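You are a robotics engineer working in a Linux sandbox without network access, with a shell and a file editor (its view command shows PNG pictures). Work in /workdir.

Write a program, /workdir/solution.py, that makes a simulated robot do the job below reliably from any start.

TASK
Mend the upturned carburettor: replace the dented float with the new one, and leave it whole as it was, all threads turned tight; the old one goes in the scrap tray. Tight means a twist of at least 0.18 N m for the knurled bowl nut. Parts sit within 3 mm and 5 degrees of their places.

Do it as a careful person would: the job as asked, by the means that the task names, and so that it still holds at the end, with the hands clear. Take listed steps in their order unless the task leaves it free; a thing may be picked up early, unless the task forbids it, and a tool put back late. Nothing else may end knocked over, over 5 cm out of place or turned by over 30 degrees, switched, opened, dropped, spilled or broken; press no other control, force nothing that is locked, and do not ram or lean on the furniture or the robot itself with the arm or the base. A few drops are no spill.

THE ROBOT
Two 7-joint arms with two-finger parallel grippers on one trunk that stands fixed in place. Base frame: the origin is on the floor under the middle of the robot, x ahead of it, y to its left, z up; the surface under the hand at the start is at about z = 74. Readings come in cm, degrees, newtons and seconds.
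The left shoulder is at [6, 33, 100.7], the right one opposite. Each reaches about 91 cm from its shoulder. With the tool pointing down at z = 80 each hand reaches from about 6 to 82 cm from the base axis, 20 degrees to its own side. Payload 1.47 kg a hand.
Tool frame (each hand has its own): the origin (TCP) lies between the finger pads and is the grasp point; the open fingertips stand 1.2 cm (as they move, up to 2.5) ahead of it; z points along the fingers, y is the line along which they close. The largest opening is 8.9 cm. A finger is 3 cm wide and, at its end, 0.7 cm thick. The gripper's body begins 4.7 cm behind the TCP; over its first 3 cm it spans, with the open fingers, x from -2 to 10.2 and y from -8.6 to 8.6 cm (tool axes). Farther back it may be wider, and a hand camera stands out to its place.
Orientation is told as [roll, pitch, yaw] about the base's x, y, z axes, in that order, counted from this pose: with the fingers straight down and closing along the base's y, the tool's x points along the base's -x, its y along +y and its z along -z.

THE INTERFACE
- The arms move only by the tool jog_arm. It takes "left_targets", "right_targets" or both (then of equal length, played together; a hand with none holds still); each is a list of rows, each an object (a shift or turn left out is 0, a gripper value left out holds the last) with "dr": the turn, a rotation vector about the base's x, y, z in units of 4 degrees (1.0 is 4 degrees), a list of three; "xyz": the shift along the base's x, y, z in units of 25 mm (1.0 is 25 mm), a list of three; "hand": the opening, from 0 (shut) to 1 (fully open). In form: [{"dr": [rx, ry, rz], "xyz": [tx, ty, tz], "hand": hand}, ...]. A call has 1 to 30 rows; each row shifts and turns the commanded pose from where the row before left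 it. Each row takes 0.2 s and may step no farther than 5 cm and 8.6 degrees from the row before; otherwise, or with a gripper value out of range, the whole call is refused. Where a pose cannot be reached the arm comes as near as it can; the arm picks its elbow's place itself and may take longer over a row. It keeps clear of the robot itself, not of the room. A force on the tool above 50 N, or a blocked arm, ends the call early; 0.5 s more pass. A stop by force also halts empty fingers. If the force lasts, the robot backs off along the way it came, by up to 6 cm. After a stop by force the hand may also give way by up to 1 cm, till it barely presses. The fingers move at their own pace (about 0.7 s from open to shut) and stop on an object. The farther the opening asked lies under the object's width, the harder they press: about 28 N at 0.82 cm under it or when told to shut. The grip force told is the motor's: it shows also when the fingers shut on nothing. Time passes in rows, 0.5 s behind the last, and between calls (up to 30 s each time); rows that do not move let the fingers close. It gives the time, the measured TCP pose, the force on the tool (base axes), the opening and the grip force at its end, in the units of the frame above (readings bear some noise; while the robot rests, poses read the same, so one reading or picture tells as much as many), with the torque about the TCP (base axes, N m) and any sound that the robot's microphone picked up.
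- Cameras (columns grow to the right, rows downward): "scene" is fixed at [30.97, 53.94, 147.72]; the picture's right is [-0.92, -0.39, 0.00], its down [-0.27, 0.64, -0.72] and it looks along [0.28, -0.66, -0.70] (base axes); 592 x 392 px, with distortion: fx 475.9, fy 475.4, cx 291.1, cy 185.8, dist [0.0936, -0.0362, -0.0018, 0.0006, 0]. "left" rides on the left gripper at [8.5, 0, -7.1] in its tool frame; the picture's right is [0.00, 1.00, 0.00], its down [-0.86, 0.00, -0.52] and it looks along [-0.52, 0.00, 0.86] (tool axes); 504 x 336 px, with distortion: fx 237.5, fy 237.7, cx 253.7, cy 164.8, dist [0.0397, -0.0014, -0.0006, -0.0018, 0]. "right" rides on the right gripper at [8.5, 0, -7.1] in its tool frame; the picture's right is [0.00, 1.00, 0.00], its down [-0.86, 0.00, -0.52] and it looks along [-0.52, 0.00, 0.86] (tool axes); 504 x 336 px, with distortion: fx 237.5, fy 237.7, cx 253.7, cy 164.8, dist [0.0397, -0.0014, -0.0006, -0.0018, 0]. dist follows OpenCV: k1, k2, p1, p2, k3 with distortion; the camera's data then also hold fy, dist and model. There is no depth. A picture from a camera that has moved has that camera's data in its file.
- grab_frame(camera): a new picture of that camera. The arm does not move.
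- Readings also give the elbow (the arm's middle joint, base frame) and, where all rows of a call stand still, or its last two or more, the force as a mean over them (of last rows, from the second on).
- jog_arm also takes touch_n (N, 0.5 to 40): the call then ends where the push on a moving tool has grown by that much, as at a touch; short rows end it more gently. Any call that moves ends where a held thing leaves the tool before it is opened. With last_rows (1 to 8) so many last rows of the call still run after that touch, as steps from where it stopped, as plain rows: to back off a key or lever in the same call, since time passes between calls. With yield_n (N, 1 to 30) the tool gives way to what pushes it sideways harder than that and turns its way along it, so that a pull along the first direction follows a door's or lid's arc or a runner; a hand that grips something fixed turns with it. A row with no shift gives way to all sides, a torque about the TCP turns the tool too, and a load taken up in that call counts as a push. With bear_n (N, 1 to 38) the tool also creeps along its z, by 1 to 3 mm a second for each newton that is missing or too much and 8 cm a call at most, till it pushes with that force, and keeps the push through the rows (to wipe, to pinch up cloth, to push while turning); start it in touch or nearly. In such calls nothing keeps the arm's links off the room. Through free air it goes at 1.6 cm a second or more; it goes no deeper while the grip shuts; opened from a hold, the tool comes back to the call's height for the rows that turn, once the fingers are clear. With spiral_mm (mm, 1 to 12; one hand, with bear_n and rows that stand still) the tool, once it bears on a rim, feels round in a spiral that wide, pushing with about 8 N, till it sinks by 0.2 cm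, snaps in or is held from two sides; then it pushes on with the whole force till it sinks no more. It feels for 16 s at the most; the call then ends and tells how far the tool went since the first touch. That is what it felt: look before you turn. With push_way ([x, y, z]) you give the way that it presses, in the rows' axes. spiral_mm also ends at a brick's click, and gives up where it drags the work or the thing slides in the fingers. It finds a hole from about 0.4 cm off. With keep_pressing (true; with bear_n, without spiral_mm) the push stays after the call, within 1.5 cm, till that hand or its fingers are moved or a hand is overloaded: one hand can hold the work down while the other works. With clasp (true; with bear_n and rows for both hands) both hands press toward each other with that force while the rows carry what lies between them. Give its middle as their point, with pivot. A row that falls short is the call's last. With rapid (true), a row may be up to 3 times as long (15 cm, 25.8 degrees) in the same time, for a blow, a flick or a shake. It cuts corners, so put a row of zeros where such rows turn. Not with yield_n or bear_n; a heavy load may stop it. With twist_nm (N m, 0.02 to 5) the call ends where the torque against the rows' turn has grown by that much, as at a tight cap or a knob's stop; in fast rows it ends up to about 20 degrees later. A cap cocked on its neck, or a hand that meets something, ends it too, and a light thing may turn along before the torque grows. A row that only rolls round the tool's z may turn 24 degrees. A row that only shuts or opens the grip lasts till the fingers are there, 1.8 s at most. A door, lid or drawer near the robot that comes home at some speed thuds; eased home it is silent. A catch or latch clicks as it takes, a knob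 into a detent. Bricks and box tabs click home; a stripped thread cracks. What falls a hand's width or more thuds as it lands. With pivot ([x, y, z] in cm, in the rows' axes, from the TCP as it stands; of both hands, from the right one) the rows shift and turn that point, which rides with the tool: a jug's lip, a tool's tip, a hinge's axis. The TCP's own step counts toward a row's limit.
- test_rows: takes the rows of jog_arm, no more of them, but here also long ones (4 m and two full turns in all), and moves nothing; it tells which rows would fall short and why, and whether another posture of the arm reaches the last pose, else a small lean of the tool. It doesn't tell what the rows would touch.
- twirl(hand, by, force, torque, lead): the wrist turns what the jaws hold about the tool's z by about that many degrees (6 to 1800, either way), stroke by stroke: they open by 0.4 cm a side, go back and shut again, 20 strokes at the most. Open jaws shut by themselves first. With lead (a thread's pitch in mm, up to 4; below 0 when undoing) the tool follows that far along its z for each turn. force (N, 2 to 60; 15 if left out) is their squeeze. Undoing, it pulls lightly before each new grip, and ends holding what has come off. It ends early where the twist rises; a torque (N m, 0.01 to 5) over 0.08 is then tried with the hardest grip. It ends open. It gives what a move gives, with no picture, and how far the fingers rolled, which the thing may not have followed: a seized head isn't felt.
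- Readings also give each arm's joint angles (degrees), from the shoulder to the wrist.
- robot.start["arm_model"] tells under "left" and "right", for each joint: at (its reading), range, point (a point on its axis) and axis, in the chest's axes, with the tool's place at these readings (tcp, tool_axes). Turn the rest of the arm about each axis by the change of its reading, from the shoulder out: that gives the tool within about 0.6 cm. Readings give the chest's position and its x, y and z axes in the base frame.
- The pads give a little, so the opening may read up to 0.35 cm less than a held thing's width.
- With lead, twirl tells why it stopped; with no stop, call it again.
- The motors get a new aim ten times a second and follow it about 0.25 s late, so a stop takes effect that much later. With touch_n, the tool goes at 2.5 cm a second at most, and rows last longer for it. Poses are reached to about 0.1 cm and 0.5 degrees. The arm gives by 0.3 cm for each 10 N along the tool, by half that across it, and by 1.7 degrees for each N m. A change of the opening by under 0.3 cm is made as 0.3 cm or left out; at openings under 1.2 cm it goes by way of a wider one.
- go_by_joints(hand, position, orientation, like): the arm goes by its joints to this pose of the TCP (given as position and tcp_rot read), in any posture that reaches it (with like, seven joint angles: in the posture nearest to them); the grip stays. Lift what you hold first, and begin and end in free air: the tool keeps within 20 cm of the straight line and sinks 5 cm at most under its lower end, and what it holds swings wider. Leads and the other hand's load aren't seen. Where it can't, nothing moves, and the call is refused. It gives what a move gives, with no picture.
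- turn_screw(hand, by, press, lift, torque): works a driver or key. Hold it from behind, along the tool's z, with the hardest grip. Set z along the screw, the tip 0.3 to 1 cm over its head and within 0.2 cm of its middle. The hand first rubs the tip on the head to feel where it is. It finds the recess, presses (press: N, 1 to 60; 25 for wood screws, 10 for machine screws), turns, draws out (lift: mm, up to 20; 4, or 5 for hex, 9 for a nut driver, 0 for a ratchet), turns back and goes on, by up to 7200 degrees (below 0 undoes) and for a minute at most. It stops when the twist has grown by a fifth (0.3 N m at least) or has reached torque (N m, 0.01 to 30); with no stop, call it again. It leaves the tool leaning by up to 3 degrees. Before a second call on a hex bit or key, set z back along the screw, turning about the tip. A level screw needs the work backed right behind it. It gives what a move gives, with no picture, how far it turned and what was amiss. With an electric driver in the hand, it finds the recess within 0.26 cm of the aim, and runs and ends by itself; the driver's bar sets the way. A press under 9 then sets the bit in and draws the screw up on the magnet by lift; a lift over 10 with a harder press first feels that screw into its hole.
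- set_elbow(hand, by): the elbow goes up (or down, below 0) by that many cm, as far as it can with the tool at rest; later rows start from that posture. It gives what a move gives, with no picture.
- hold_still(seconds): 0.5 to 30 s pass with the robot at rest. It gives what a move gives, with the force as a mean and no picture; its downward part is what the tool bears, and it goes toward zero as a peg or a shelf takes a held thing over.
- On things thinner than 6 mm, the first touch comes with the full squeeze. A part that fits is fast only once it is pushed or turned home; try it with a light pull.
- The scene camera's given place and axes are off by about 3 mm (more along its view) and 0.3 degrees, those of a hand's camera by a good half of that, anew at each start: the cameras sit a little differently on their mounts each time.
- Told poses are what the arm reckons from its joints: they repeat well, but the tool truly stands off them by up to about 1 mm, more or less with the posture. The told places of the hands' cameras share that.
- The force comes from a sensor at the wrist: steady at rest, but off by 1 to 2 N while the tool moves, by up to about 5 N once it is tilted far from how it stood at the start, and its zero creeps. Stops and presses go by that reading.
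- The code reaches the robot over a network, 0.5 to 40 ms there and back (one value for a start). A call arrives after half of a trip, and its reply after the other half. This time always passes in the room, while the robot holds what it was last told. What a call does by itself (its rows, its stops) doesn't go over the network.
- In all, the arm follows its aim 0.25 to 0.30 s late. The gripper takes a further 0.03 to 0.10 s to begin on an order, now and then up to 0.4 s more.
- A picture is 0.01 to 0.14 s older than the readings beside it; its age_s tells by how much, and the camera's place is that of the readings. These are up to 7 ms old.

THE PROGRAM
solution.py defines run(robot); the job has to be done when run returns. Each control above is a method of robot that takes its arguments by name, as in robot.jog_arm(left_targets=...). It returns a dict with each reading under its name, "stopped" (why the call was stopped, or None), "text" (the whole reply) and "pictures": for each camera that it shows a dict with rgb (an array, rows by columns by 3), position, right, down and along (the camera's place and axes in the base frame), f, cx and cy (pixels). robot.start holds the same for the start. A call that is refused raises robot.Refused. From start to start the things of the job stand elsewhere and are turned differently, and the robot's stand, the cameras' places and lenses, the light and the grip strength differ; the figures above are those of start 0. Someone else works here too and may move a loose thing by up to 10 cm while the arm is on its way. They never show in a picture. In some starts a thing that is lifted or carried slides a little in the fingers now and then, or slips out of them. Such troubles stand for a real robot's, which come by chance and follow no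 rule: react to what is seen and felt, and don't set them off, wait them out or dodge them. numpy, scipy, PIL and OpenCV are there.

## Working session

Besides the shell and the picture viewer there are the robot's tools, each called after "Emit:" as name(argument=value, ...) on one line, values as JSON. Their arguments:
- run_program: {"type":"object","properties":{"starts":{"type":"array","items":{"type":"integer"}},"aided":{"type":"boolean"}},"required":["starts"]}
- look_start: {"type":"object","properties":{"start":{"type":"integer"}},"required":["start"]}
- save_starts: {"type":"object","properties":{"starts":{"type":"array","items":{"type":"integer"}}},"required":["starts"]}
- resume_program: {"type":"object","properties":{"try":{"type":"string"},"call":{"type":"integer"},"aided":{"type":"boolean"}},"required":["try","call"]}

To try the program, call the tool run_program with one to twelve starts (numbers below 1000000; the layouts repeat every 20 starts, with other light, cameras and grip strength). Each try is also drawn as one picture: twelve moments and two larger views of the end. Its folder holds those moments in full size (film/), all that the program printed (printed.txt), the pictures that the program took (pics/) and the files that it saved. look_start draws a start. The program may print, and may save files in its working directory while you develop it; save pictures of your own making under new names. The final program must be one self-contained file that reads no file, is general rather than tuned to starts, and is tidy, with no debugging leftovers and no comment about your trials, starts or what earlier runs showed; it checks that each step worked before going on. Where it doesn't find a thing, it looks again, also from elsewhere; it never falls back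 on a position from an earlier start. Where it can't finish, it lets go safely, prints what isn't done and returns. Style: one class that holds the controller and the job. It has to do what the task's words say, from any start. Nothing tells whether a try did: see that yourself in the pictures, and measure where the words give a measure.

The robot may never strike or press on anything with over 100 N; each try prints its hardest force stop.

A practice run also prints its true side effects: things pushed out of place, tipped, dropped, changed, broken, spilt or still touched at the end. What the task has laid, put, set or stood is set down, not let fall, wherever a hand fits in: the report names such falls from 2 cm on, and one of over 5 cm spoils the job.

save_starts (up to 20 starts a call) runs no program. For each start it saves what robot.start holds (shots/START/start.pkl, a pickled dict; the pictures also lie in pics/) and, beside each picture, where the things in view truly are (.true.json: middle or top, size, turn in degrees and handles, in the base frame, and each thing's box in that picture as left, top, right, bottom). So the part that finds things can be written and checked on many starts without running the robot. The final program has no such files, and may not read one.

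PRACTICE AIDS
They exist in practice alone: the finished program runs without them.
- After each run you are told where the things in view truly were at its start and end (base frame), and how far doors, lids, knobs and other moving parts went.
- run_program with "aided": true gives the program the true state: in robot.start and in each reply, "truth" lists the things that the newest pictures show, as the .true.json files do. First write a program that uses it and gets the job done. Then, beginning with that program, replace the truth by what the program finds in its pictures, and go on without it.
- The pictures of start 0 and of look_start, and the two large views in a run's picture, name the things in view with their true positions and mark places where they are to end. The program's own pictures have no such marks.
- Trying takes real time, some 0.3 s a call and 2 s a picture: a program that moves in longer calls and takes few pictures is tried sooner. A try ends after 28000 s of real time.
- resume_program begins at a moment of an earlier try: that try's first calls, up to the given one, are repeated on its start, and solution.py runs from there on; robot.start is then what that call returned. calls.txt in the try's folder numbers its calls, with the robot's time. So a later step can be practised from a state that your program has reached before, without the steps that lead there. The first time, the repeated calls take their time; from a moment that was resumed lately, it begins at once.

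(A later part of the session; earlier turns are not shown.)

View /workdir/v/a.png

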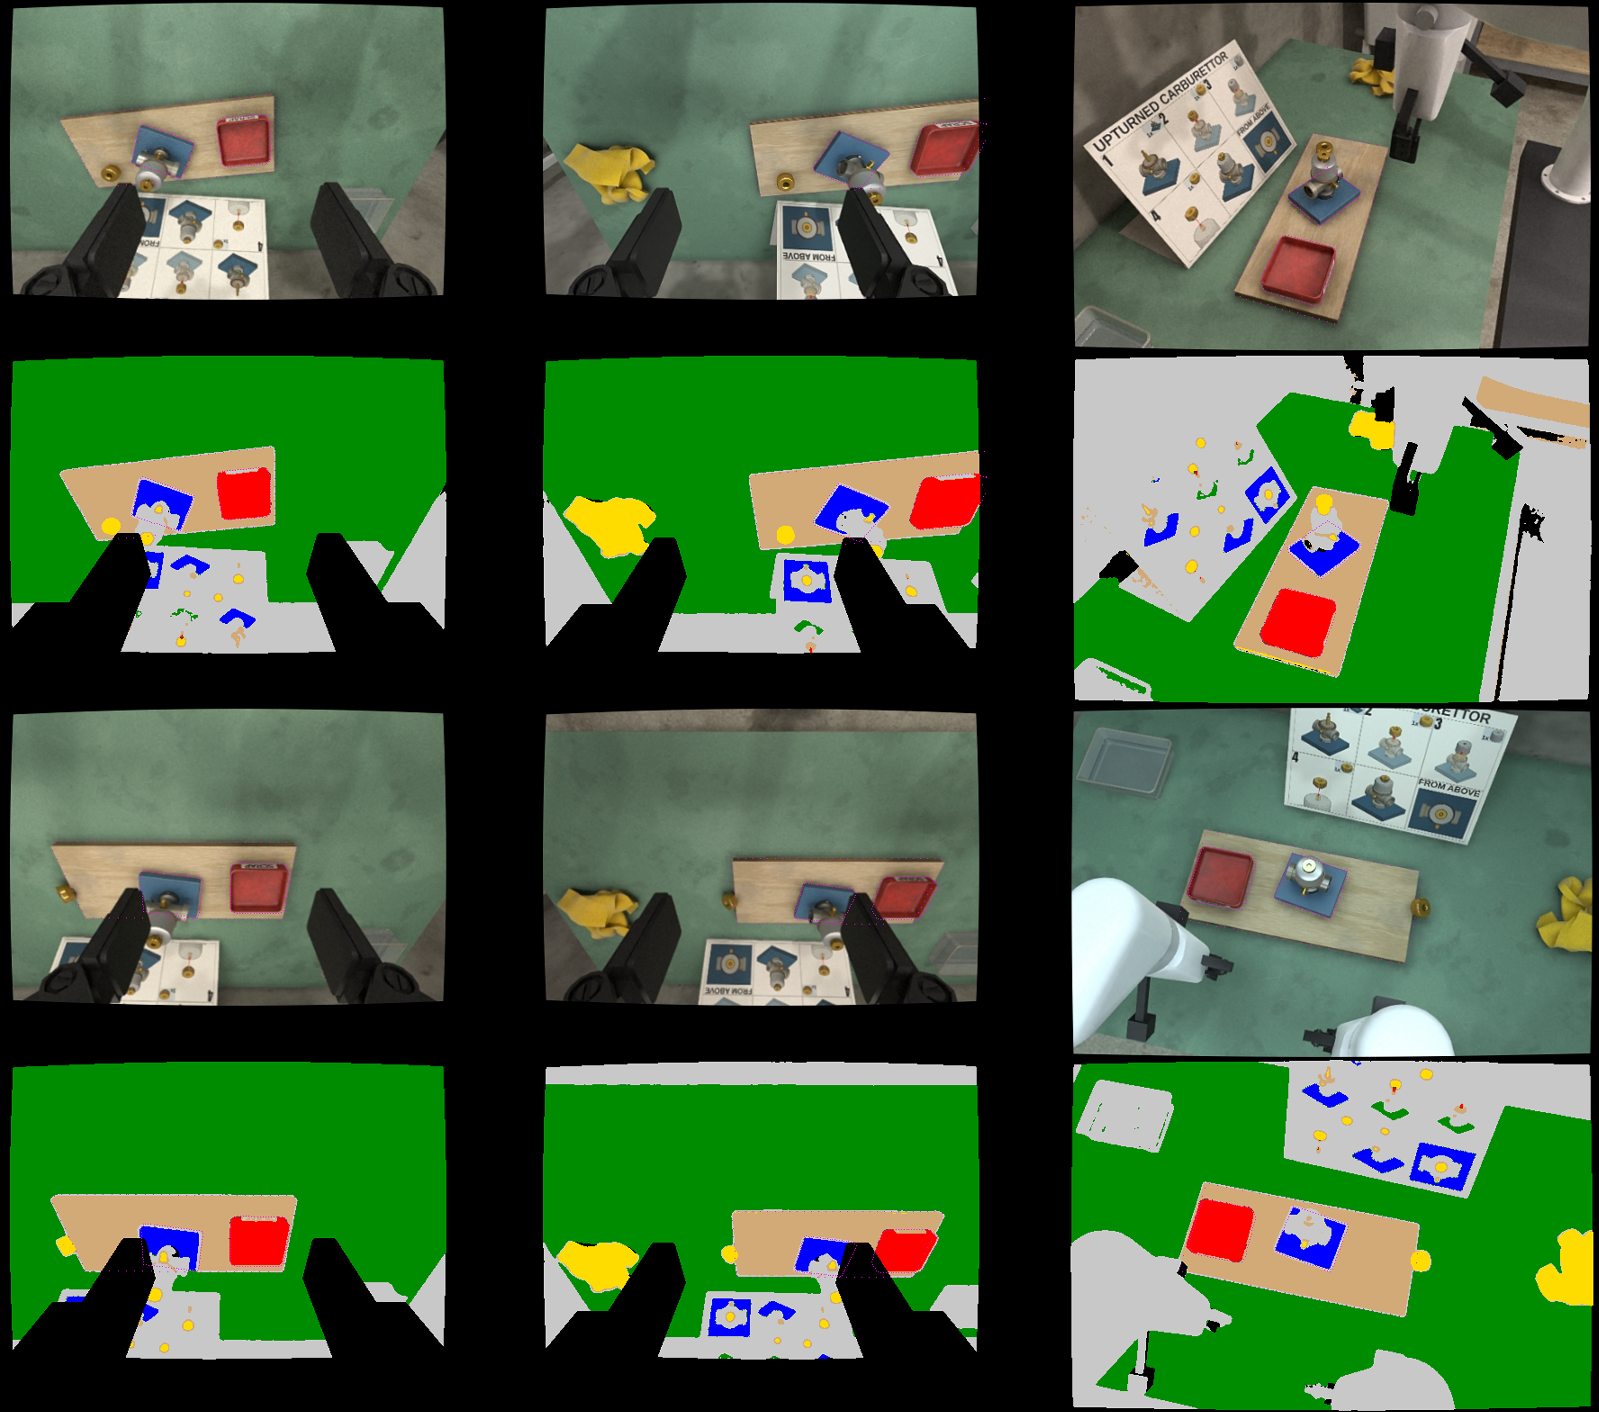

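```bash
cd /workdir && ls -la && ls src runs && cat src/a_head.py src/b_vision.py
```

```text
total 88
drwxr-xr-x  8 agent agent 4096 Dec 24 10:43 .
drwxr-xr-x 22 root  root  4096 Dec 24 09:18 ..
-rw-r--r--  1 agent agent 2482 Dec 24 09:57 base.py
-rw-r--r--  1 agent agent 3095 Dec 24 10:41 c1.py
-rw-r--r--  1 agent agent 2056 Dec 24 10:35 e1.py
-rw-r--r--  1 agent agent  572 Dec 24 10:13 f1.py
-rw-r--r--  1 agent agent  647 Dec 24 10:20 f2.py
-rw-r--r--  1 agent agent  730 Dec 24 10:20 f3.py
-rw-r--r--  1 agent agent 2682 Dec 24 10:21 f4.py
-rw-r--r--  1 agent agent  587 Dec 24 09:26 mont.py
-rw-r--r--  1 agent agent 1939 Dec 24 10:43 off.py
drwxr-xr-x  2 agent agent 4096 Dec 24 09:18 pics
drwxr-xr-x 15 agent agent 4096 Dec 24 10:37 runs
drwxr-xr-x 42 agent agent 4096 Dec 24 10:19 shots
-rw-r--r--  1 agent agent 4538 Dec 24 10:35 solution.py
drwxr-xr-x  2 agent agent 4096 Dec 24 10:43 src
drwxr-xr-x  3 agent agent 4096 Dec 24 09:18 start0
-rw-r--r--  1 agent agent  712 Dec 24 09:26 summ.py
-rw-r--r--  1 agent agent 1206 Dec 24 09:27 summ2.py
-rw-r--r--  1 agent agent  603 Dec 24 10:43 t1.py
drwxr-xr-x  2 agent agent 4096 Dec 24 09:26 v
runs:
002_start0
003_start0
004_start0
005_start0
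006_start0
008_start14
008_start4
009_start0
009_start1
009_start2
009_start3
009_start4
009_start5

src:
a_head.py
b_vision.py
"""Replace the dented float of an upturned carburettor.

Things are found by fitting the outlines of their known shapes to the pictures.
Lengths are in cm and angles in degrees; places are in the base frame unless named otherwise.
"""
from itertools import product
from types import SimpleNamespace

import cv2
import numpy as np
from scipy import ndimage
from scipy.spatial.transform import Rotation

# ---------------------------------------------------------------- the robot

UP = np.array([0.0, 0.0, 1.0])
SIDE = {"left": 1.0, "right": -1.0}
TOOL_DOWN = np.diag([-1.0, 1.0, -1.0])
FULL_OPENING = 8.9
CAMERA_PLACE = np.array([8.5, 0.0, -7.05])
CAMERA_AXES = np.array([[0.0, 1.0, 0.0], [-0.8572, 0.0, -0.5150], [-0.5150, 0.0, 0.8572]])
# Straight stretches of a fully open finger's outline as its own camera sees it (tool frame).
FINGER_EDGES = np.array([
    [[0.745, 4.411, 1.057], [-0.744, 4.394, 1.036]],
    [[-1.329, 4.401, 0.174], [-1.344, 4.405, -1.920]],
    [[1.359, 5.330, 0.022], [1.369, 5.324, 0.855]],
    [[1.356, 5.422, -2.401], [1.353, 5.419, -0.971]],
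    [[1.384, 5.177, 1.283], [1.384, 4.859, 1.280]],
])

# ---------------------------------------------------------------- the things

TABLE_TOP = 74.0
BOARD_TOP = TABLE_TOP + 1.8
DARK, GREEN, WOOD, BLUE, RED, BRASS, BROWN, GREY = range(8)
FLOOR = (GREEN, WOOD)


def turned(radius, height, lower_fillet, upper_fillet):
    """Surface points of a cylinder with rounded edges, about its middle."""
    bend = np.radians([0, 22.5, 45, 67.5, 90])
    around = np.radians(np.arange(0, 360, 10))
    return np.array([
        [ring * np.cos(angle), ring * np.sin(angle), level]
        for fillet, end in ((lower_fillet, -1), (upper_fillet, 1))
        for ring, level in zip(radius - fillet * (1 - np.cos(bend)),
                               end * (height / 2 - fillet * (1 - np.sin(bend))))
        for angle in around])


def slab(length, width, height, corner):
    """Edge points of a box with rounded upright corners, about its middle."""
    return np.array([
        [x * (length / 2 - corner * (1 - np.cos(bend))),
         y * (width / 2 - corner * (1 - np.sin(bend))), z * height / 2]
        for x, y, z in product((-1, 1), repeat=3) for bend in np.radians([0, 45, 90])])


def round_part(colour, diameter, height, lower_fillet, upper_fillet, seat):
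    """A part that belongs on the post, with its underside `seat` above the board."""
    return SimpleNamespace(
        colour=colour, surround=[c for c in range(1, 8) if c != colour],
        size=np.array([diameter, diameter, height]), seat=BOARD_TOP + seat + height / 2,
        cloud=turned(diameter / 2, height, lower_fillet, upper_fillet))


def fixture(colour, surround, size, corner, foot):
    """A flat box that stands at the height `foot`."""
    return SimpleNamespace(colour=colour, surround=surround, size=np.array(size),
                           seat=foot + size[2] / 2, cloud=slab(*size, corner))


NUT, BOWL, OLD_FLOAT, NEW_FLOAT = "nut", "bowl", "dented float", "new float"
BOARD, STAND, TRAY = "board", "carburettor", "scrap tray"
SHAPES = {
    NUT: round_part(BRASS, 2.6, 1.4, 0.15, 0.15, 11.8),
    BOWL: round_part(GREY, 5.4, 3.6, 0.05, 0.6, 8.2),
    OLD_FLOAT: round_part(BROWN, 4.2, 2.2, 0.5, 0.5, 8.6),
    NEW_FLOAT: round_part(BRASS, 4.2, 2.2, 0.5, 0.5, 8.6),
    BOARD: fixture(WOOD, [GREEN], (48.0, 20.0, 1.8), 0.1, TABLE_TOP),
    STAND: fixture(BLUE, FLOOR, (12.5, 10.5, 1.5), 0.2, BOARD_TOP),
    TRAY: fixture(RED, FLOOR, (11.5, 11.5, 2.6), 1.2, BOARD_TOP),
}

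# Freedoms of a fit, each a shift followed by a turn.
ANY_WAY = np.eye(6)
SHIFT = ANY_WAY[:3]
SLIDE = ANY_WAY[:2]
SLIDE_AND_SPIN = ANY_WAY[[0, 1, 5]]
RISE = ANY_WAY[2:3]

# ---------------------------------------------------------------- geometry


def unit(vectors):
    return vectors / np.maximum(np.linalg.norm(vectors, axis=-1, keepdims=True), 1e-9)


def apart(a, b):
    """Distance between two places as seen from above."""
    return np.linalg.norm(np.asarray(a)[..., :2] - np.asarray(b)[..., :2], axis=-1)


def at_height(place, height):
    return np.array([place[0], place[1], height], float)


def turn(vector):
    return Rotation.from_rotvec(vector, degrees=True).as_matrix()


def turn_vector(matrix):
    return Rotation.from_matrix(matrix).as_rotvec(degrees=True)


def lean_of(axis):
    """The turn about a level axis that takes straight up to `axis`."""
    hinge = np.cross(UP, axis) + [1e-7, 0.0, 0.0]
    return unit(hinge) * np.degrees(np.arctan2(np.linalg.norm(hinge), axis[2]))


def pose_of(place, axes=np.eye(3)):
    return SimpleNamespace(place=np.array(place, float), axes=axes)


def from_frame(pose, points):
    return np.asarray(points) @ pose.axes.T + pose.place


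def into_frame(pose, points):
    return (np.asarray(points) - pose.place) @ pose.axes


def tilt_of(pose):
    return np.linalg.norm(lean_of(pose.axes[:, 2]))


def fingertip(opening):
    """How far the fingertips stand ahead of the TCP at this opening."""
    return np.sqrt(5.7 ** 2 - (opening / 2 - 0.83) ** 2) - 3.1


# ---------------------------------------------------------------- pictures


def project(view, points):
    seen = (np.asarray(points) - view.origin) @ view.axes.T
    return seen[..., :2] / np.maximum(seen[..., 2:], 0.5) * view.focal + view.middle


def onto_level(view, pixels, height):
    """Where the rays through these pixels meet a level plane."""
    flat = (pixels - view.middle) / view.focal
    rays = np.column_stack([flat, np.ones(len(flat))]) @ view.axes
    return view.origin + rays * (height - view.origin[2]) / np.minimum(rays[:, 2:], -0.05)


def sample(image, pixels, order=1):
    return ndimage.map_coordinates(image, [pixels[..., 1], pixels[..., 0]], order=order)


def log_colours(rgb):
    """Redness, blueness and brightness of each pixel, on log scales."""
    logs = np.log(cv2.GaussianBlur(rgb, (0, 0), 0.8) + 4.0)
    return np.dstack([logs[..., 0] - logs[..., 1], logs[..., 2] - logs[..., 1], logs.max(2)])


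def table_colour(rgb):
    """The table's log colour: the greenest of the picture's widespread colours."""
    pixels = log_colours(rgb).reshape(-1, 3)
    pixels = pixels[(pixels[:, 2] > np.log(55)) & (pixels[:, 2] < np.log(235))]
    bins = np.arange(-0.7, 0.21, 0.02)
    counts = np.histogram2d(pixels[:, 0], pixels[:, 1], [bins, bins])[0]
    counts = ndimage.gaussian_filter(counts, 1.2)
    peaks = np.argwhere((counts == ndimage.maximum_filter(counts, 5)) & (counts > 0.2 * counts.max()))
    peak = bins[min(peaks, key=lambda cell: 2 * cell[0] + cell[1])] + 0.01
    return np.median(pixels[apart(pixels, peak) < 0.06], axis=0)


def label_colours(rgb, table):
    """Name each pixel's colour, judged against the table's so that a cast does no harm."""
    red, blue, light = np.moveaxis(log_colours(rgb) - table, 2, 0)
    return np.select([
        (red > 0.55) & (blue > -0.12 - 0.25 * (red - 0.55)),
        (red > 0.42 - 0.25 * blue) & (blue < -0.05),
        (blue < -0.27) & (red > 0.1),
        light < -0.95,
        (blue > 0.2) & (red < blue - 0.2),
        (red < 0.115) & (blue < 0.2),
        (red > 0.25) & (blue < 0.6 * (red - 0.27)),
    ], [RED, BROWN, BRASS, DARK, BLUE, GREEN, WOOD], GREY).astype(np.uint8)


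def mask_fingers(view, tool, opening):
    """Mark what the fingers and their links cover in their own camera's picture as unseen."""
    covered = np.zeros_like(view.labels)
    tip, half = fingertip(opening), opening / 2
    pad = list(product((-1.4, 1.4), (half - 0.05, half + 0.95), (tip, tip - 5.0)))
    link = list(product((-1.4, 1.8), (half + 0.3, half + 1.7), (tip - 3.9, tip - 5.0)))
    link += list(product((-1.4, 1.8), (half + 0.3, half / 2 + 4.0), (tip - 6.5,)))
    for corners, side in product((pad, link), (-1, 1)):
        pixels = project(view, from_frame(tool, np.array(corners) * [1, side, 1]))
        cv2.fillConvexPoly(covered, cv2.convexHull(pixels.round().astype(np.int32)), 1)
    view.labels[ndimage.binary_dilation(covered, iterations=2)] = DARK


def robust_step(slopes, gaps, tolerance):
    """The change that best closes the gaps, heeding those beyond the tolerance ever less."""
    step = np.zeros(slopes.shape[1])
    for width in (3 * tolerance, 2 * tolerance, tolerance, tolerance):
        weights = 1 / (1 + ((gaps - slopes @ step) / width) ** 2) ** 2
        weighted = slopes.T * weights
        step = np.linalg.solve(weighted @ slopes + np.eye(len(step)), weighted @ gaps)
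    return step


def mount_error(view):
    """How far a hand camera sits off its told place, from the outline of its open fingers.

    Returns the offset in the tool frame and the share of the outline that agrees with it.
    """
    along = np.linspace(0, 1, 10)[:, None]
    edges = [(a, b, side) for side in (1, -1) for a, b in FINGER_EDGES * [1, side, 1]]
    points = np.vstack([a + (b - a) * along for a, b, _ in edges])
    ahead = points + np.repeat([(b - a) * side * 0.01 for a, b, side in edges], len(along), axis=0)
    camera = SimpleNamespace(origin=CAMERA_PLACE, axes=CAMERA_AXES, focal=view.focal, middle=view.middle)
    for reach in (14, 8, 4, 4):
        pixels = project(camera, points)
        normals = unit(project(camera, ahead) - pixels) @ [[0, 1], [-1, 0]]
        offsets = np.arange(-reach, reach + 0.1, 0.25)
        profiles = sample(view.rgb.max(2), pixels[:, None] + normals[:, None] * offsets[:, None])
        rise = ndimage.gaussian_filter1d(profiles, 4, axis=1, order=1, mode="nearest")
        if reach > 4:
            rise /= profiles + 10
        gaps = offsets[rise.argmax(1)]
        slopes = [((project(camera, points - 0.01 * way) - pixels) * normals).sum(1) / 0.01
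                  for way in np.eye(3)]
        slopes = np.column_stack(slopes + [np.full(len(gaps), 0.3)])
        step = robust_step(slopes, gaps, reach / 5)
        camera.origin = camera.origin + step[:3]
    return camera.origin - CAMERA_PLACE, np.mean(abs(gaps - slopes @ step) < 0.6)


def outline(view, shape, pose, count=72):
    """Points (in the shape's frame) spread round its outline in a view, with outward normals."""
    pixels = project(view, from_frame(pose, shape.cloud))
    first = cv2.convexHull(pixels.astype(np.float32), returnPoints=False)[:, 0]
    second = np.roll(first, -1)
    edges = pixels[second] - pixels[first]
    lengths = np.linalg.norm(edges, axis=1) + 1e-9
    ends = np.cumsum(lengths)
    marks = (np.arange(count) + 0.5) / count * ends[-1]
    edge = np.searchsorted(ends, marks)
    back = ((ends[edge] - marks) / lengths[edge])[:, None]
    points = shape.cloud[first[edge]] * back + shape.cloud[second[edge]] * (1 - back)
    return points, unit(edges[edge]) @ [[0, -1], [1, 0]]


def edge_gaps(view, shape, pixels, normals, reach):
    """How far out along each normal the shape's colour ends, or NaN where it does not."""
    offsets = np.arange(-reach - 4, reach + 4.1, 0.5)
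    lines = pixels[:, None] + normals[:, None] * offsets[:, None]
    labels = sample(view.labels, lines, order=0)
    inside = ndimage.uniform_filter1d((labels == shape.colour) * 1.0, 5, axis=1)[:, 4:-12]
    outside = ndimage.uniform_filter1d(np.isin(labels, shape.surround) * 1.0, 5, axis=1)[:, 14:-2]
    change = np.linalg.norm([
        ndimage.gaussian_filter1d(sample(view.rgb[..., c], lines), 1.4, axis=1, order=1)
        for c in range(3)], axis=0)
    gate = inside * outside
    merit = np.minimum(gate, 0.6) * change[:, 8:-8] / (1 + (offsets[8:-8] / reach) ** 2)
    rows, best = np.arange(len(pixels)), merit.argmax(1)
    before, peak, after = (change[rows, best + k] for k in (7, 8, 9))
    fine = np.clip(0.25 * (after - before) / np.maximum(2 * peak - before - after, 1e-3), -0.5, 0.5)
    return np.where(gate[rows, best] > 0.3, offsets[best + 8] + fine, np.nan)


def fit_outline(views, shape, start, freedoms, reach):
    """Move a pose within its freedoms till the shape's outline lies on its edges in all views.

    `reach` is how far off (cm) the start may be. The result carries `match`, the share of the
    visible outline that lies on an edge, and `support`, how many whole outlines that makes.
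    """
    pose = pose_of(start.place, start.axes)
    pose.match = pose.support = 0.0
    freedoms = freedoms / np.repeat([1.0, shape.size[0] / 2], 3)
    for narrowing in (1.0, 1.0, 0.6, 0.4, 0.25, 0.15, 0.0, 0.0):
        slopes, gaps, spans, visible = [], [], [], 0
        for view in views:
            points, normals = outline(view, shape, pose)
            points = from_frame(pose, points)
            pixels = project(view, points)
            scale = view.focal[0] / np.linalg.norm(pose.place - view.origin)
            spans.append(int(np.clip(reach * narrowing * scale, 3, 40)))
            gap = edge_gaps(view, shape, pixels, normals, spans[-1])
            found = np.isfinite(gap)
            visible += np.sum(found | (sample(view.labels, pixels + 3 * normals, order=0) != DARK))
            motions = freedoms[:, None, :3] + np.cross(freedoms[:, None, 3:], points - pose.place)
            slope = ((project(view, points + 0.01 * motions) - pixels) * normals).sum(2).T / 0.01
            slopes.append(slope[found])
            gaps.append(gap[found])
        slopes, gaps = np.vstack(slopes), np.concatenate(gaps)
        if len(gaps) < 8:
            return pose
        step = robust_step(slopes, gaps, np.mean(spans) / 3)
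        motion = step @ freedoms
        pose.place = pose.place + motion[:3]
        pose.axes = turn(np.degrees(motion[3:])) @ pose.axes
    hits = np.sum(np.exp(-((gaps - slopes @ step) / 1.2) ** 2))
    pose.match, pose.support = hits / max(visible, 24), hits / 72
    return pose


def patches(view, shape, height):
    """Poses, at this height, of the patches in a view whose colour and size suit the shape."""
    mask = ndimage.binary_opening(ndimage.binary_closing(view.labels == shape.colour, iterations=2))
    found = []
    for contour in cv2.findContours(mask.astype(np.uint8), cv2.RETR_EXTERNAL, cv2.CHAIN_APPROX_NONE)[0]:
        if len(contour) < 16:
            continue
        rim = onto_level(view, contour[:, 0], height)[:, :2]
        middle, sides, angle = cv2.minAreaRect(rim.astype(np.float32))
        in_range = 15 < middle[0] < 100 and abs(middle[1]) < 75
        if in_range and min(sides) > 0.3 * shape.size[1] and 0.5 < max(sides) / shape.size[0] < 2.2:
            angle += 90 * (sides[1] > sides[0])
            found.append(pose_of(at_height(middle, height), turn(angle * UP)))
    return found


def find_fixture(views, shape):
    """The best fit of a flat box in these views, or None."""
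    fits = [fit_outline(views, shape, pose_of(seed.place, turn(spin * UP) @ seed.axes), SLIDE_AND_SPIN, 4.0)
            for view in views for seed in patches(view, shape, shape.seat) for spin in (0, 90)]
    best = max(fits, key=lambda fit: fit.support, default=None)
    return best if best and best.support > 0.5 and best.match > 0.25 else None
```

```bash
cd /workdir && cat off.py t1.py c1.py mont.py base.py; nproc; free -g
```

```text
import pickle,json,time
exec(open('src/a_head.py').read()+open('src/b_vision.py').read())
from c1 import load
def mkview(pic,tool=None,opening=8.9,table=None,mount=None):
    focal=np.array([pic['f'],pic['fy']]);middle=np.array([pic['cx'],pic['cy']])
    K=np.array([[focal[0],0,middle[0]],[0,focal[1],middle[1]],[0,0,1]])
    v=SimpleNamespace(rgb=cv2.undistort(pic['rgb'].astype(np.float32),K,np.array(pic['dist'],float)),focal=focal,middle=middle,origin=np.array(pic['position'],float),axes=np.array([pic['right'],pic['down'],pic['along']],float))
    v.table=table_colour(v.rgb) if table is None else table
    v.labels=label_colours(v.rgb,v.table)
    if tool is not None:
        v.tool=t=pose_of(tool,v.axes.T@CAMERA_AXES)
        v.mount,v.q=mount_error(v) if mount is None else (mount,1)
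        v.origin=from_frame(t,CAMERA_PLACE+v.mount)
        mask_fingers(v,t,opening)
    return v
def startviews(s):
    st,th=load(s)
    return [mkview(p,st.get(c+'_position')) for c,p in sorted(st['pictures'].items())],th
PAL=np.array([(0,0,0),(0,140,0),(120,170,210),(255,0,0),(0,0,255),(0,220,255),(20,60,110),(200,200,200)],np.uint8)
def draw(v,items=(),lab=False,z=1,box=None):
    im=PAL[v.labels] if lab else v.rgb[...,::-1].clip(0,255).astype(np.uint8).copy()
    im=cv2.resize(im,None,fx=z,fy=z,interpolation=cv2.INTER_CUBIC if not lab else 0)
    for sh,p in items:
        if p is None: continue
        for u in project(v,from_frame(p,outline(v,sh,p)[0])): cv2.circle(im,tuple(int(x) for x in np.clip(((u+.5)*z-.5).round(),-9999,9999)),1 if z>2 else 0,(255,0,255),-1)
    if box:
        u=(project(v,items[0][1].place)*z).astype(int);b=box*z;im=cv2.copyMakeBorder(im,b,b,b,b,0);u=np.clip(u,0,[im.shape[1]-2*b,im.shape[0]-2*b]);im=im[u[1]:u[1]+2*b,u[0]:u[0]+2*b]
    return im
from mont import mont
np.set_printoptions(precision=2,suppress=True,linewidth=200)
def yaw(p): return np.degrees(np.arctan2(p.axes[1,0],p.axes[0,0]))
from off import *
ims=[]
for s in range(40):
    t=time.time();V,th=startviews(s);o=[s,round(V[0].q,2),round(V[1].q,2)];it=[]
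    for n,k,m in((BOARD,'carburettor board',180),(STAND,'upturned carburettor',180),(TRAY,'scrap tray',90)):
        p=find_fixture(V,SHAPES[n]);it.append((SHAPES[n],p))
        o+=['|',None] if p is None or k not in th else ['|',(p.place-th[k]['centre'])[:2],round((yaw(p)-th[k]['yaw']+m/2)%m-m/2,1),round(p.match,2),round(p.support,2)]
    print(*o,round(time.time()-t,1))
    if s in(0,14): ims+=[draw(v,it) for v in V]+[draw(v,it,True) for v in V]
mont(ims,'v/a.png',3,.9)
import pickle,numpy as np,cv2,json
def load(s):
    st=pickle.load(open(f'shots/{s}/start.pkl','rb'));th={}
    for k in (s%20,s%20+20):
      for c in ['scene','left','right']:
        for t in json.load(open(f'shots/{k}/pics/000_{c}.true.json'))['things']:
            if 'centre' in t and (k==s or t['name'] not in th): th[t['name']]=t
    return st,th
def proj(p,P):
    A=np.array([p['right'],p['down'],p['along']]);K=np.array([[p['f'],0,p['cx']],[0,p['fy'],p['cy']],[0,0,1]])
    return cv2.projectPoints((np.array(P,float)-p['position'])@A.T,np.zeros(3),np.zeros(3),K,np.array(p['dist']))[0][:,0]
if __name__=='__main__':
    rng=np.random.default_rng(0)
    W=np.zeros((700,1400,3),np.uint8)+255
    gs=[];S={}
    for s in range(40):
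        st,th=load(s)
        if s>=20:
            t0=load(s-20)[1]; 
            if t0['new float']['centre']!=th['new float']['centre']: print(s,t0['new float']['centre'],th['new float']['centre'])
        for c,p in st['pictures'].items():
            im=cv2.GaussianBlur(p['rgb'].astype(np.float32),(0,0),.7)+4
            a=np.log(im[...,0]/im[...,1]);b=np.log(im[...,2]/im[...,1])
            m=(a<-.08)&(b<0.03)&(im[...,1]>60)&(im[...,1]<200)&(a+b<-.25)
            g=np.median(im[m],0);g0=np.array([np.median(a[m]),np.median(b[m])]);gs.append([*g0,g[1],m.mean()])
            def loc(t,q):
                y=np.radians(t['yaw']);R=np.array([[np.cos(y),-np.sin(y),0],[np.sin(y),np.cos(y),0],[0,0,1]]);return np.array(q)@R.T+t['centre']
            U=lambda lo,hi:rng.uniform(lo,hi,(30,3))
            sets={'brass':loc(th['new float'],U(-.9,.9)),'nut':loc(th['knurled bowl nut'],U(-.5,.5)),'blue':loc(th['upturned carburettor'],U([4.5,-4.6,-5],[5.6,-3.6,-5])*[rng.choice([-1,1]),1,1]),'bowl':loc(th['float bowl'],U([1.9,-1,0],[2.2,1,.5]))}
            if 'carburettor board' in th:
                sets['wood']=loc(th['carburettor board'],U([12,-9,.9],[21,-3,.9]));sets['green']=loc(th['carburettor board'],U([-25,-20,-.9],[25,-12,-.9]))
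            if 'scrap tray' in th: sets['red']=loc(th['scrap tray'],U([-5,-5,0],[5,5,0]))
            for k,P in sets.items():
                uv=proj(p,P).round().astype(int);ok=(uv>=0).all(1)&(uv<im.shape[1::-1]).all(1);uv=uv[ok]
                for u,v in uv:
                    S.setdefault(k,[]).append([a[v,u]-g0[0]-.3,b[v,u]-g0[1]-.2,im[v,u].max()/g[1]])
                    col={'brass':(0,160,220),'nut':(255,0,255),'blue':(255,0,0),'bowl':(90,90,90),'wood':(40,70,120),'green':(0,160,0),'red':(0,0,255)}[k]
                    x,y=S[k][-1][:2]
                    cv2.circle(W,(int(500+x*400),int(170-y*220)),1,col,-1)
    for x in np.arange(-1,2.1,.5): cv2.line(W,(int(500+x*400),0),(int(500+x*400),700),(200,200,200));cv2.putText(W,str(x),(int(500+x*400),690),0,.5,0)
    for y in np.arange(-2,1,.5): cv2.line(W,(0,int(170-y*220)),(1400,int(170-y*220)),(200,200,200));cv2.putText(W,str(y),(0,int(170-y*220)),0,.5,0)
    cv2.imwrite('v/a.png',W);print(np.percentile(gs,[0,10,50,90,100],axis=0).round(2))
    for k,v in S.items(): print(k,np.percentile(v,[10,50,90],axis=0).T.round(2).tolist())
import sys,cv2,numpy as np
def mont(files,out,cols=3,scale=1.0):
    ims=[cv2.imread(f) if isinstance(f,str) else f for f in files]
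    ims=[cv2.resize(i,None,fx=scale,fy=scale,interpolation=cv2.INTER_CUBIC) for i in ims]
    h=max(i.shape[0] for i in ims);w=max(i.shape[1] for i in ims)
    rows=(len(ims)+cols-1)//cols
    M=np.zeros((rows*h,cols*w,3),np.uint8)
    for k,i in enumerate(ims):
        M[k//cols*h:k//cols*h+i.shape[0],k%cols*w:k%cols*w+i.shape[1]]=i
    cv2.imwrite(out,M)
if __name__=='__main__':
    mont(sys.argv[4:],sys.argv[1],int(sys.argv[2]),float(sys.argv[3]))
import numpy as np, cv2, json
from scipy.spatial.transform import Rotation as Rot
R0=np.diag([-1.,1.,-1.])
def yawR(y): return Rot.from_euler('z',y,degrees=True).as_matrix()@R0
class B:
    def __init__(s,robot):
        s.r=robot; s.st=dict(robot.start); s.truth={}; s.upd(robot.start); s.cmd={h:(s.pos(h),s.rot(h)) for h in ('left','right')}
    def upd(s,o,show=False):
        s.st.update(o)
        for t in o.get('truth',[]) or []:
            if 'centre' in t: s.truth[t['name']]=t
        if show: print('>>',' | '.join(l.replace('right_','')[:150] for l in o['text'].split('\n') if not any(k in l for k in ('chest','elbow','left_','truth','joint angles','joints allow'))))
        return o
    def pos(s,h): return np.array(s.st[h+'_position'],float)
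    def rot(s,h): return Rot.from_euler('xyz',s.st[h+'_tcp_rot'],degrees=True).as_matrix()@R0
    def jog(s,h,rows,show=False,**k): return s.upd(s.r.jog_arm(**{h+'_targets':rows},**k),show)
    def move(s,h,p=None,R=None,w=None,step=3.,show=False,**k):
        cp,cR=s.cmd[h]
        d=np.zeros(3) if p is None else np.array(p,float)-cp
        rv=np.zeros(3) if R is None else Rot.from_matrix(R@cR.T).as_rotvec(degrees=True)
        return s.rel(h,d,rv,w,step,show,**k)
    def rel(s,h,d,rv=(0,0,0),w=None,step=3.,show=False,astep=8,tail=0,**k):
        d=np.array(d,float);rv=np.array(rv,float)
        N=n=int(max(1,np.ceil(np.linalg.norm(d)/step),np.ceil(np.linalg.norm(rv)/astep)))
        row={'xyz':(d/n/2.5).tolist(),'dr':(rv/n/4).tolist()}
        if w is not None: row['hand']=min(1,w/8.9)
        cp,cR=s.cmd[h]
        while n>0:
            o=s.jog(h,[row]*min(n,27)+[{}]*tail,show,**k); n-=27
            if o['stopped']: break
        t=1
        if o['stopped']:
            if np.linalg.norm(rv)>1:
                t=Rot.from_matrix(s.rot(h)@(Rot.from_rotvec(rv/2,degrees=True).as_matrix()@cR).T).as_rotvec(degrees=True)@rv/(rv@rv)+.5
            else: t=(s.pos(h)-cp)@d/(d@d)
        s.cmd[h]=(cp+d*t,Rot.from_rotvec(rv*t,degrees=True).as_matrix()@cR)
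        if 'bear_n' in k: s.cmd[h][0][2]=s.pos(h)[2]
        return o
    def grip(s,h,w,show=True): return s.jog(h,[{'hand':min(1,w/8.9)},{},{}],show)
    def pic(s,c): return s.upd(s.r.grab_frame(camera=c))['pictures'][c]
    def T(s,n): return np.array(s.truth[n]['centre'],float)
    def tt(s,*ns):
        for k,t in s.truth.items():
            if any(n in k for n in ns): print('   T',k,t['centre'],t['size'],t['yaw'],t['tilt'],t['foot_top_z'])
2
               total        used        free      shared  buff/cache   available
Mem:               3           0           3           0           0           3
Swap:              0           0           0
```

```bash
cd /workdir && for d in runs/00[2-8]*; do echo $d; ls $d/pics | grep png | tr '\n' ' '; echo; done; ls runs/002_start0 runs/002_start0/pics | head -40; cat runs/002_start0/pics/$(ls runs/002_start0/pics | grep json | tail -1); cat e1.py
```

```text
runs/002_start0
000_left.png 000_right.png 000_scene.png 003_right.png 004_scene.png 006_right.png 008_right.png 011_right.png 013_right.png 015_right.png 017_right.png 020_right.png 022_right.png 024_right.png 026_right.png 029_right.png 032_right.png 035_right.png 
runs/003_start0
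037_right.png 040_right.png 043_right.png 046_right.png 049_right.png 051_right.png 056_right.png 059_right.png 063_right.png 066_right.png 068_right.png 069_scene.png 075_right.png 078_right.png 080_right.png 
runs/004_start0
083_right.png 128_right.png 130_right.png 132_right.png 137_right.png 139_right.png 141_right.png 143_right.png 148_right.png 150_right.png 152_right.png 156_right.png 159_right.png 
runs/005_start0
161_right.png 171_right.png 173_right.png 179_right.png 183_right.png 186_right.png 191_right.png 196_right.png 202_right.png 207_right.png 
runs/006_start0
162_right.png 173_right.png 217_right.png 227_right.png 232_right.png 237_right.png 242_right.png 247_right.png 252_right.png 258_right.png 263_right.png 268_right.png 
runs/008_start14
000_left.png 000_right.png 000_scene.png 085_left.png 145_left.png 147_left.png 156_left.png 161_left.png 167_left.png 174_left.png 180_left.png 185_left.png 
runs/008_start4
000_left.png 000_right.png 000_scene.png 086_right.png 146_right.png 148_right.png 157_right.png 162_right.png 167_right.png 175_right.png 180_right.png 186_right.png 
runs/002_start0:
calls.txt
film
film.png
pics
printed.txt
solution.py

runs/002_start0/pics:
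000_left.json
000_left.png
000_right.json
000_right.png
000_scene.json
000_scene.png
003_right.json
003_right.png
004_scene.json
004_scene.png
006_right.json
006_right.png
008_right.json
008_right.png
011_right.json
011_right.png
013_right.json
013_right.png
015_right.json
015_right.png
017_right.json
017_right.png
020_right.json
020_right.png
022_right.json
022_right.png
024_right.json
024_right.png
026_right.json
026_right.png
029_right.json
{"position": [50.25, -10.47, 97.67], "right": [-0.6422, 0.7666, -0.0026], "down": [0.6529, 0.5487, 0.5222], "along": [0.4017, 0.3336, -0.8529], "f": 237.5, "cx": 253.7, "cy": 164.8, "fy": 237.7, "dist": [0.0397, -0.0014, -0.0006, -0.0018, 0], "model": "radial", "age_s": 0.084}import time
def run(robot):
    b=B(robot);t0=time.time()
    c=b.T('knurled bowl nut')*[1,1,0]
    V={57.0:0,60.9:1,57.5:2,60.6:3,52.9:4,53.1:5}.get(c[0],0)
    h='right' if c[1]<0 else 'left'; o_='left' if h=='right' else 'right'; sg=1 if h=='left' else -1
    log=open('log.txt','w')
    def P(t): print(t,round(time.time()-t0),b.st['time'],b.pos(h),b.st[h+'_tcp_rot'][2],b.st[h+'_wrist_force'],b.st[h+'_moment'][2],b.st[h+'_width'],b.st[h+'_finger_force'],(b.st['stopped'] or '')[29:60], [l for l in b.st['text'].split('\n') if not l.startswith(('left','right','chest','time','stopped in'))],file=log,flush=True)
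    def T(): b.pic(h); print('  T',[(b.truth[k]['centre'],b.truth[k]['yaw']) for k in ('knurled bowl nut','float bowl','upturned carburettor')],file=log,flush=True)
    az=np.degrees(np.arctan2(c[1]-sg*33,c[0]-6)); mid=az+sg*120
    b.move(o_,[30,-sg*40,108])
    b.rel(h,c+[0,0,97]-b.cmd[h][0],[0,0,mid],w=4)
    b.move(h,c+[0,0,93]); b.move(h,c+[0,0,92],step=.3,tail=2); b.cmd[h]=(b.pos(h),b.rot(h))
    z=90.5
    b.move(h,c+[0,0,z],yawR(mid),step=.3); P('at'); T()
    b.jog(h,[{'hand':0}]); P('grip')
    def steps(n,a):
        for i in range(n): b.rel(h,[0,0,0],[0,0,a]); P('s')
        T()
    if V==0:
        steps(12,4); b.rel(h,[0,0,0],[0,0,30]);b.rel(h,[0,0,0],[0,0,-30]); steps(12,-4); steps(10,-4); steps(6,-8)
    elif V==1:
        steps(8,-3); steps(8,-5)
    elif V in (2,3):
        b.rel(h,[0,0,0],[0,0,100]); P('u'); T()
        b.rel(h,[0,0,0],[0,0,-170],astep=15 if V==2 else 7,twist_nm=.12); P('t'); T()
        b.jog(h,[{'hand':.4}]);P('open');T();b.jog(h,[{'hand':0}]); steps(8,-3); steps(8,3)
    elif V==4:
        b.rel(h,[0,0,0],[0,0,80]); P('u'); T()
        b.upd(robot.twirl(hand=h,by=400,force=20,torque=.3,lead=1.25));P('twirl');T();b.jog(h,[{'hand':0}]);b.cmd[h]=(b.pos(h),b.rot(h));steps(8,3)
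    else:
        b.rel(h,[0,0,0],[0,0,40]); P('u'); T()
        b.rel(h,[0,0,0],[0,0,-100],astep=1.5,twist_nm=.3); P('t'); T()
        b.jog(h,[{'hand':.4}]);P('open');T();b.jog(h,[{'hand':0}]); steps(10,2)
```

View /workdir/start0/pics/000_scene.png

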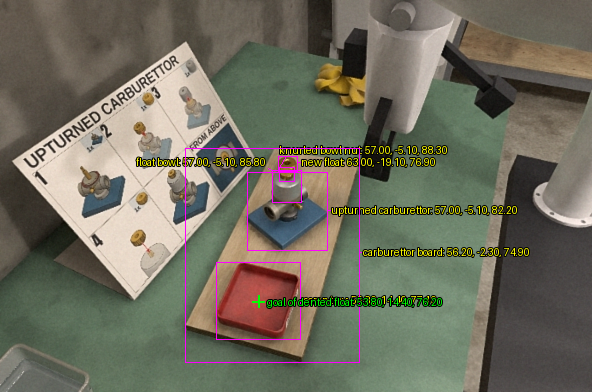

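```bash
cd /workdir && python mont.py v/a.png 4 0.8 runs/002_start0/pics/0{03,06,08,11,13,20,26,35}_right.png runs/004_start0/pics/{128,130,132,137,139,141,143,148,150,152,156,159}_right.png
```

```text
(no output)
```

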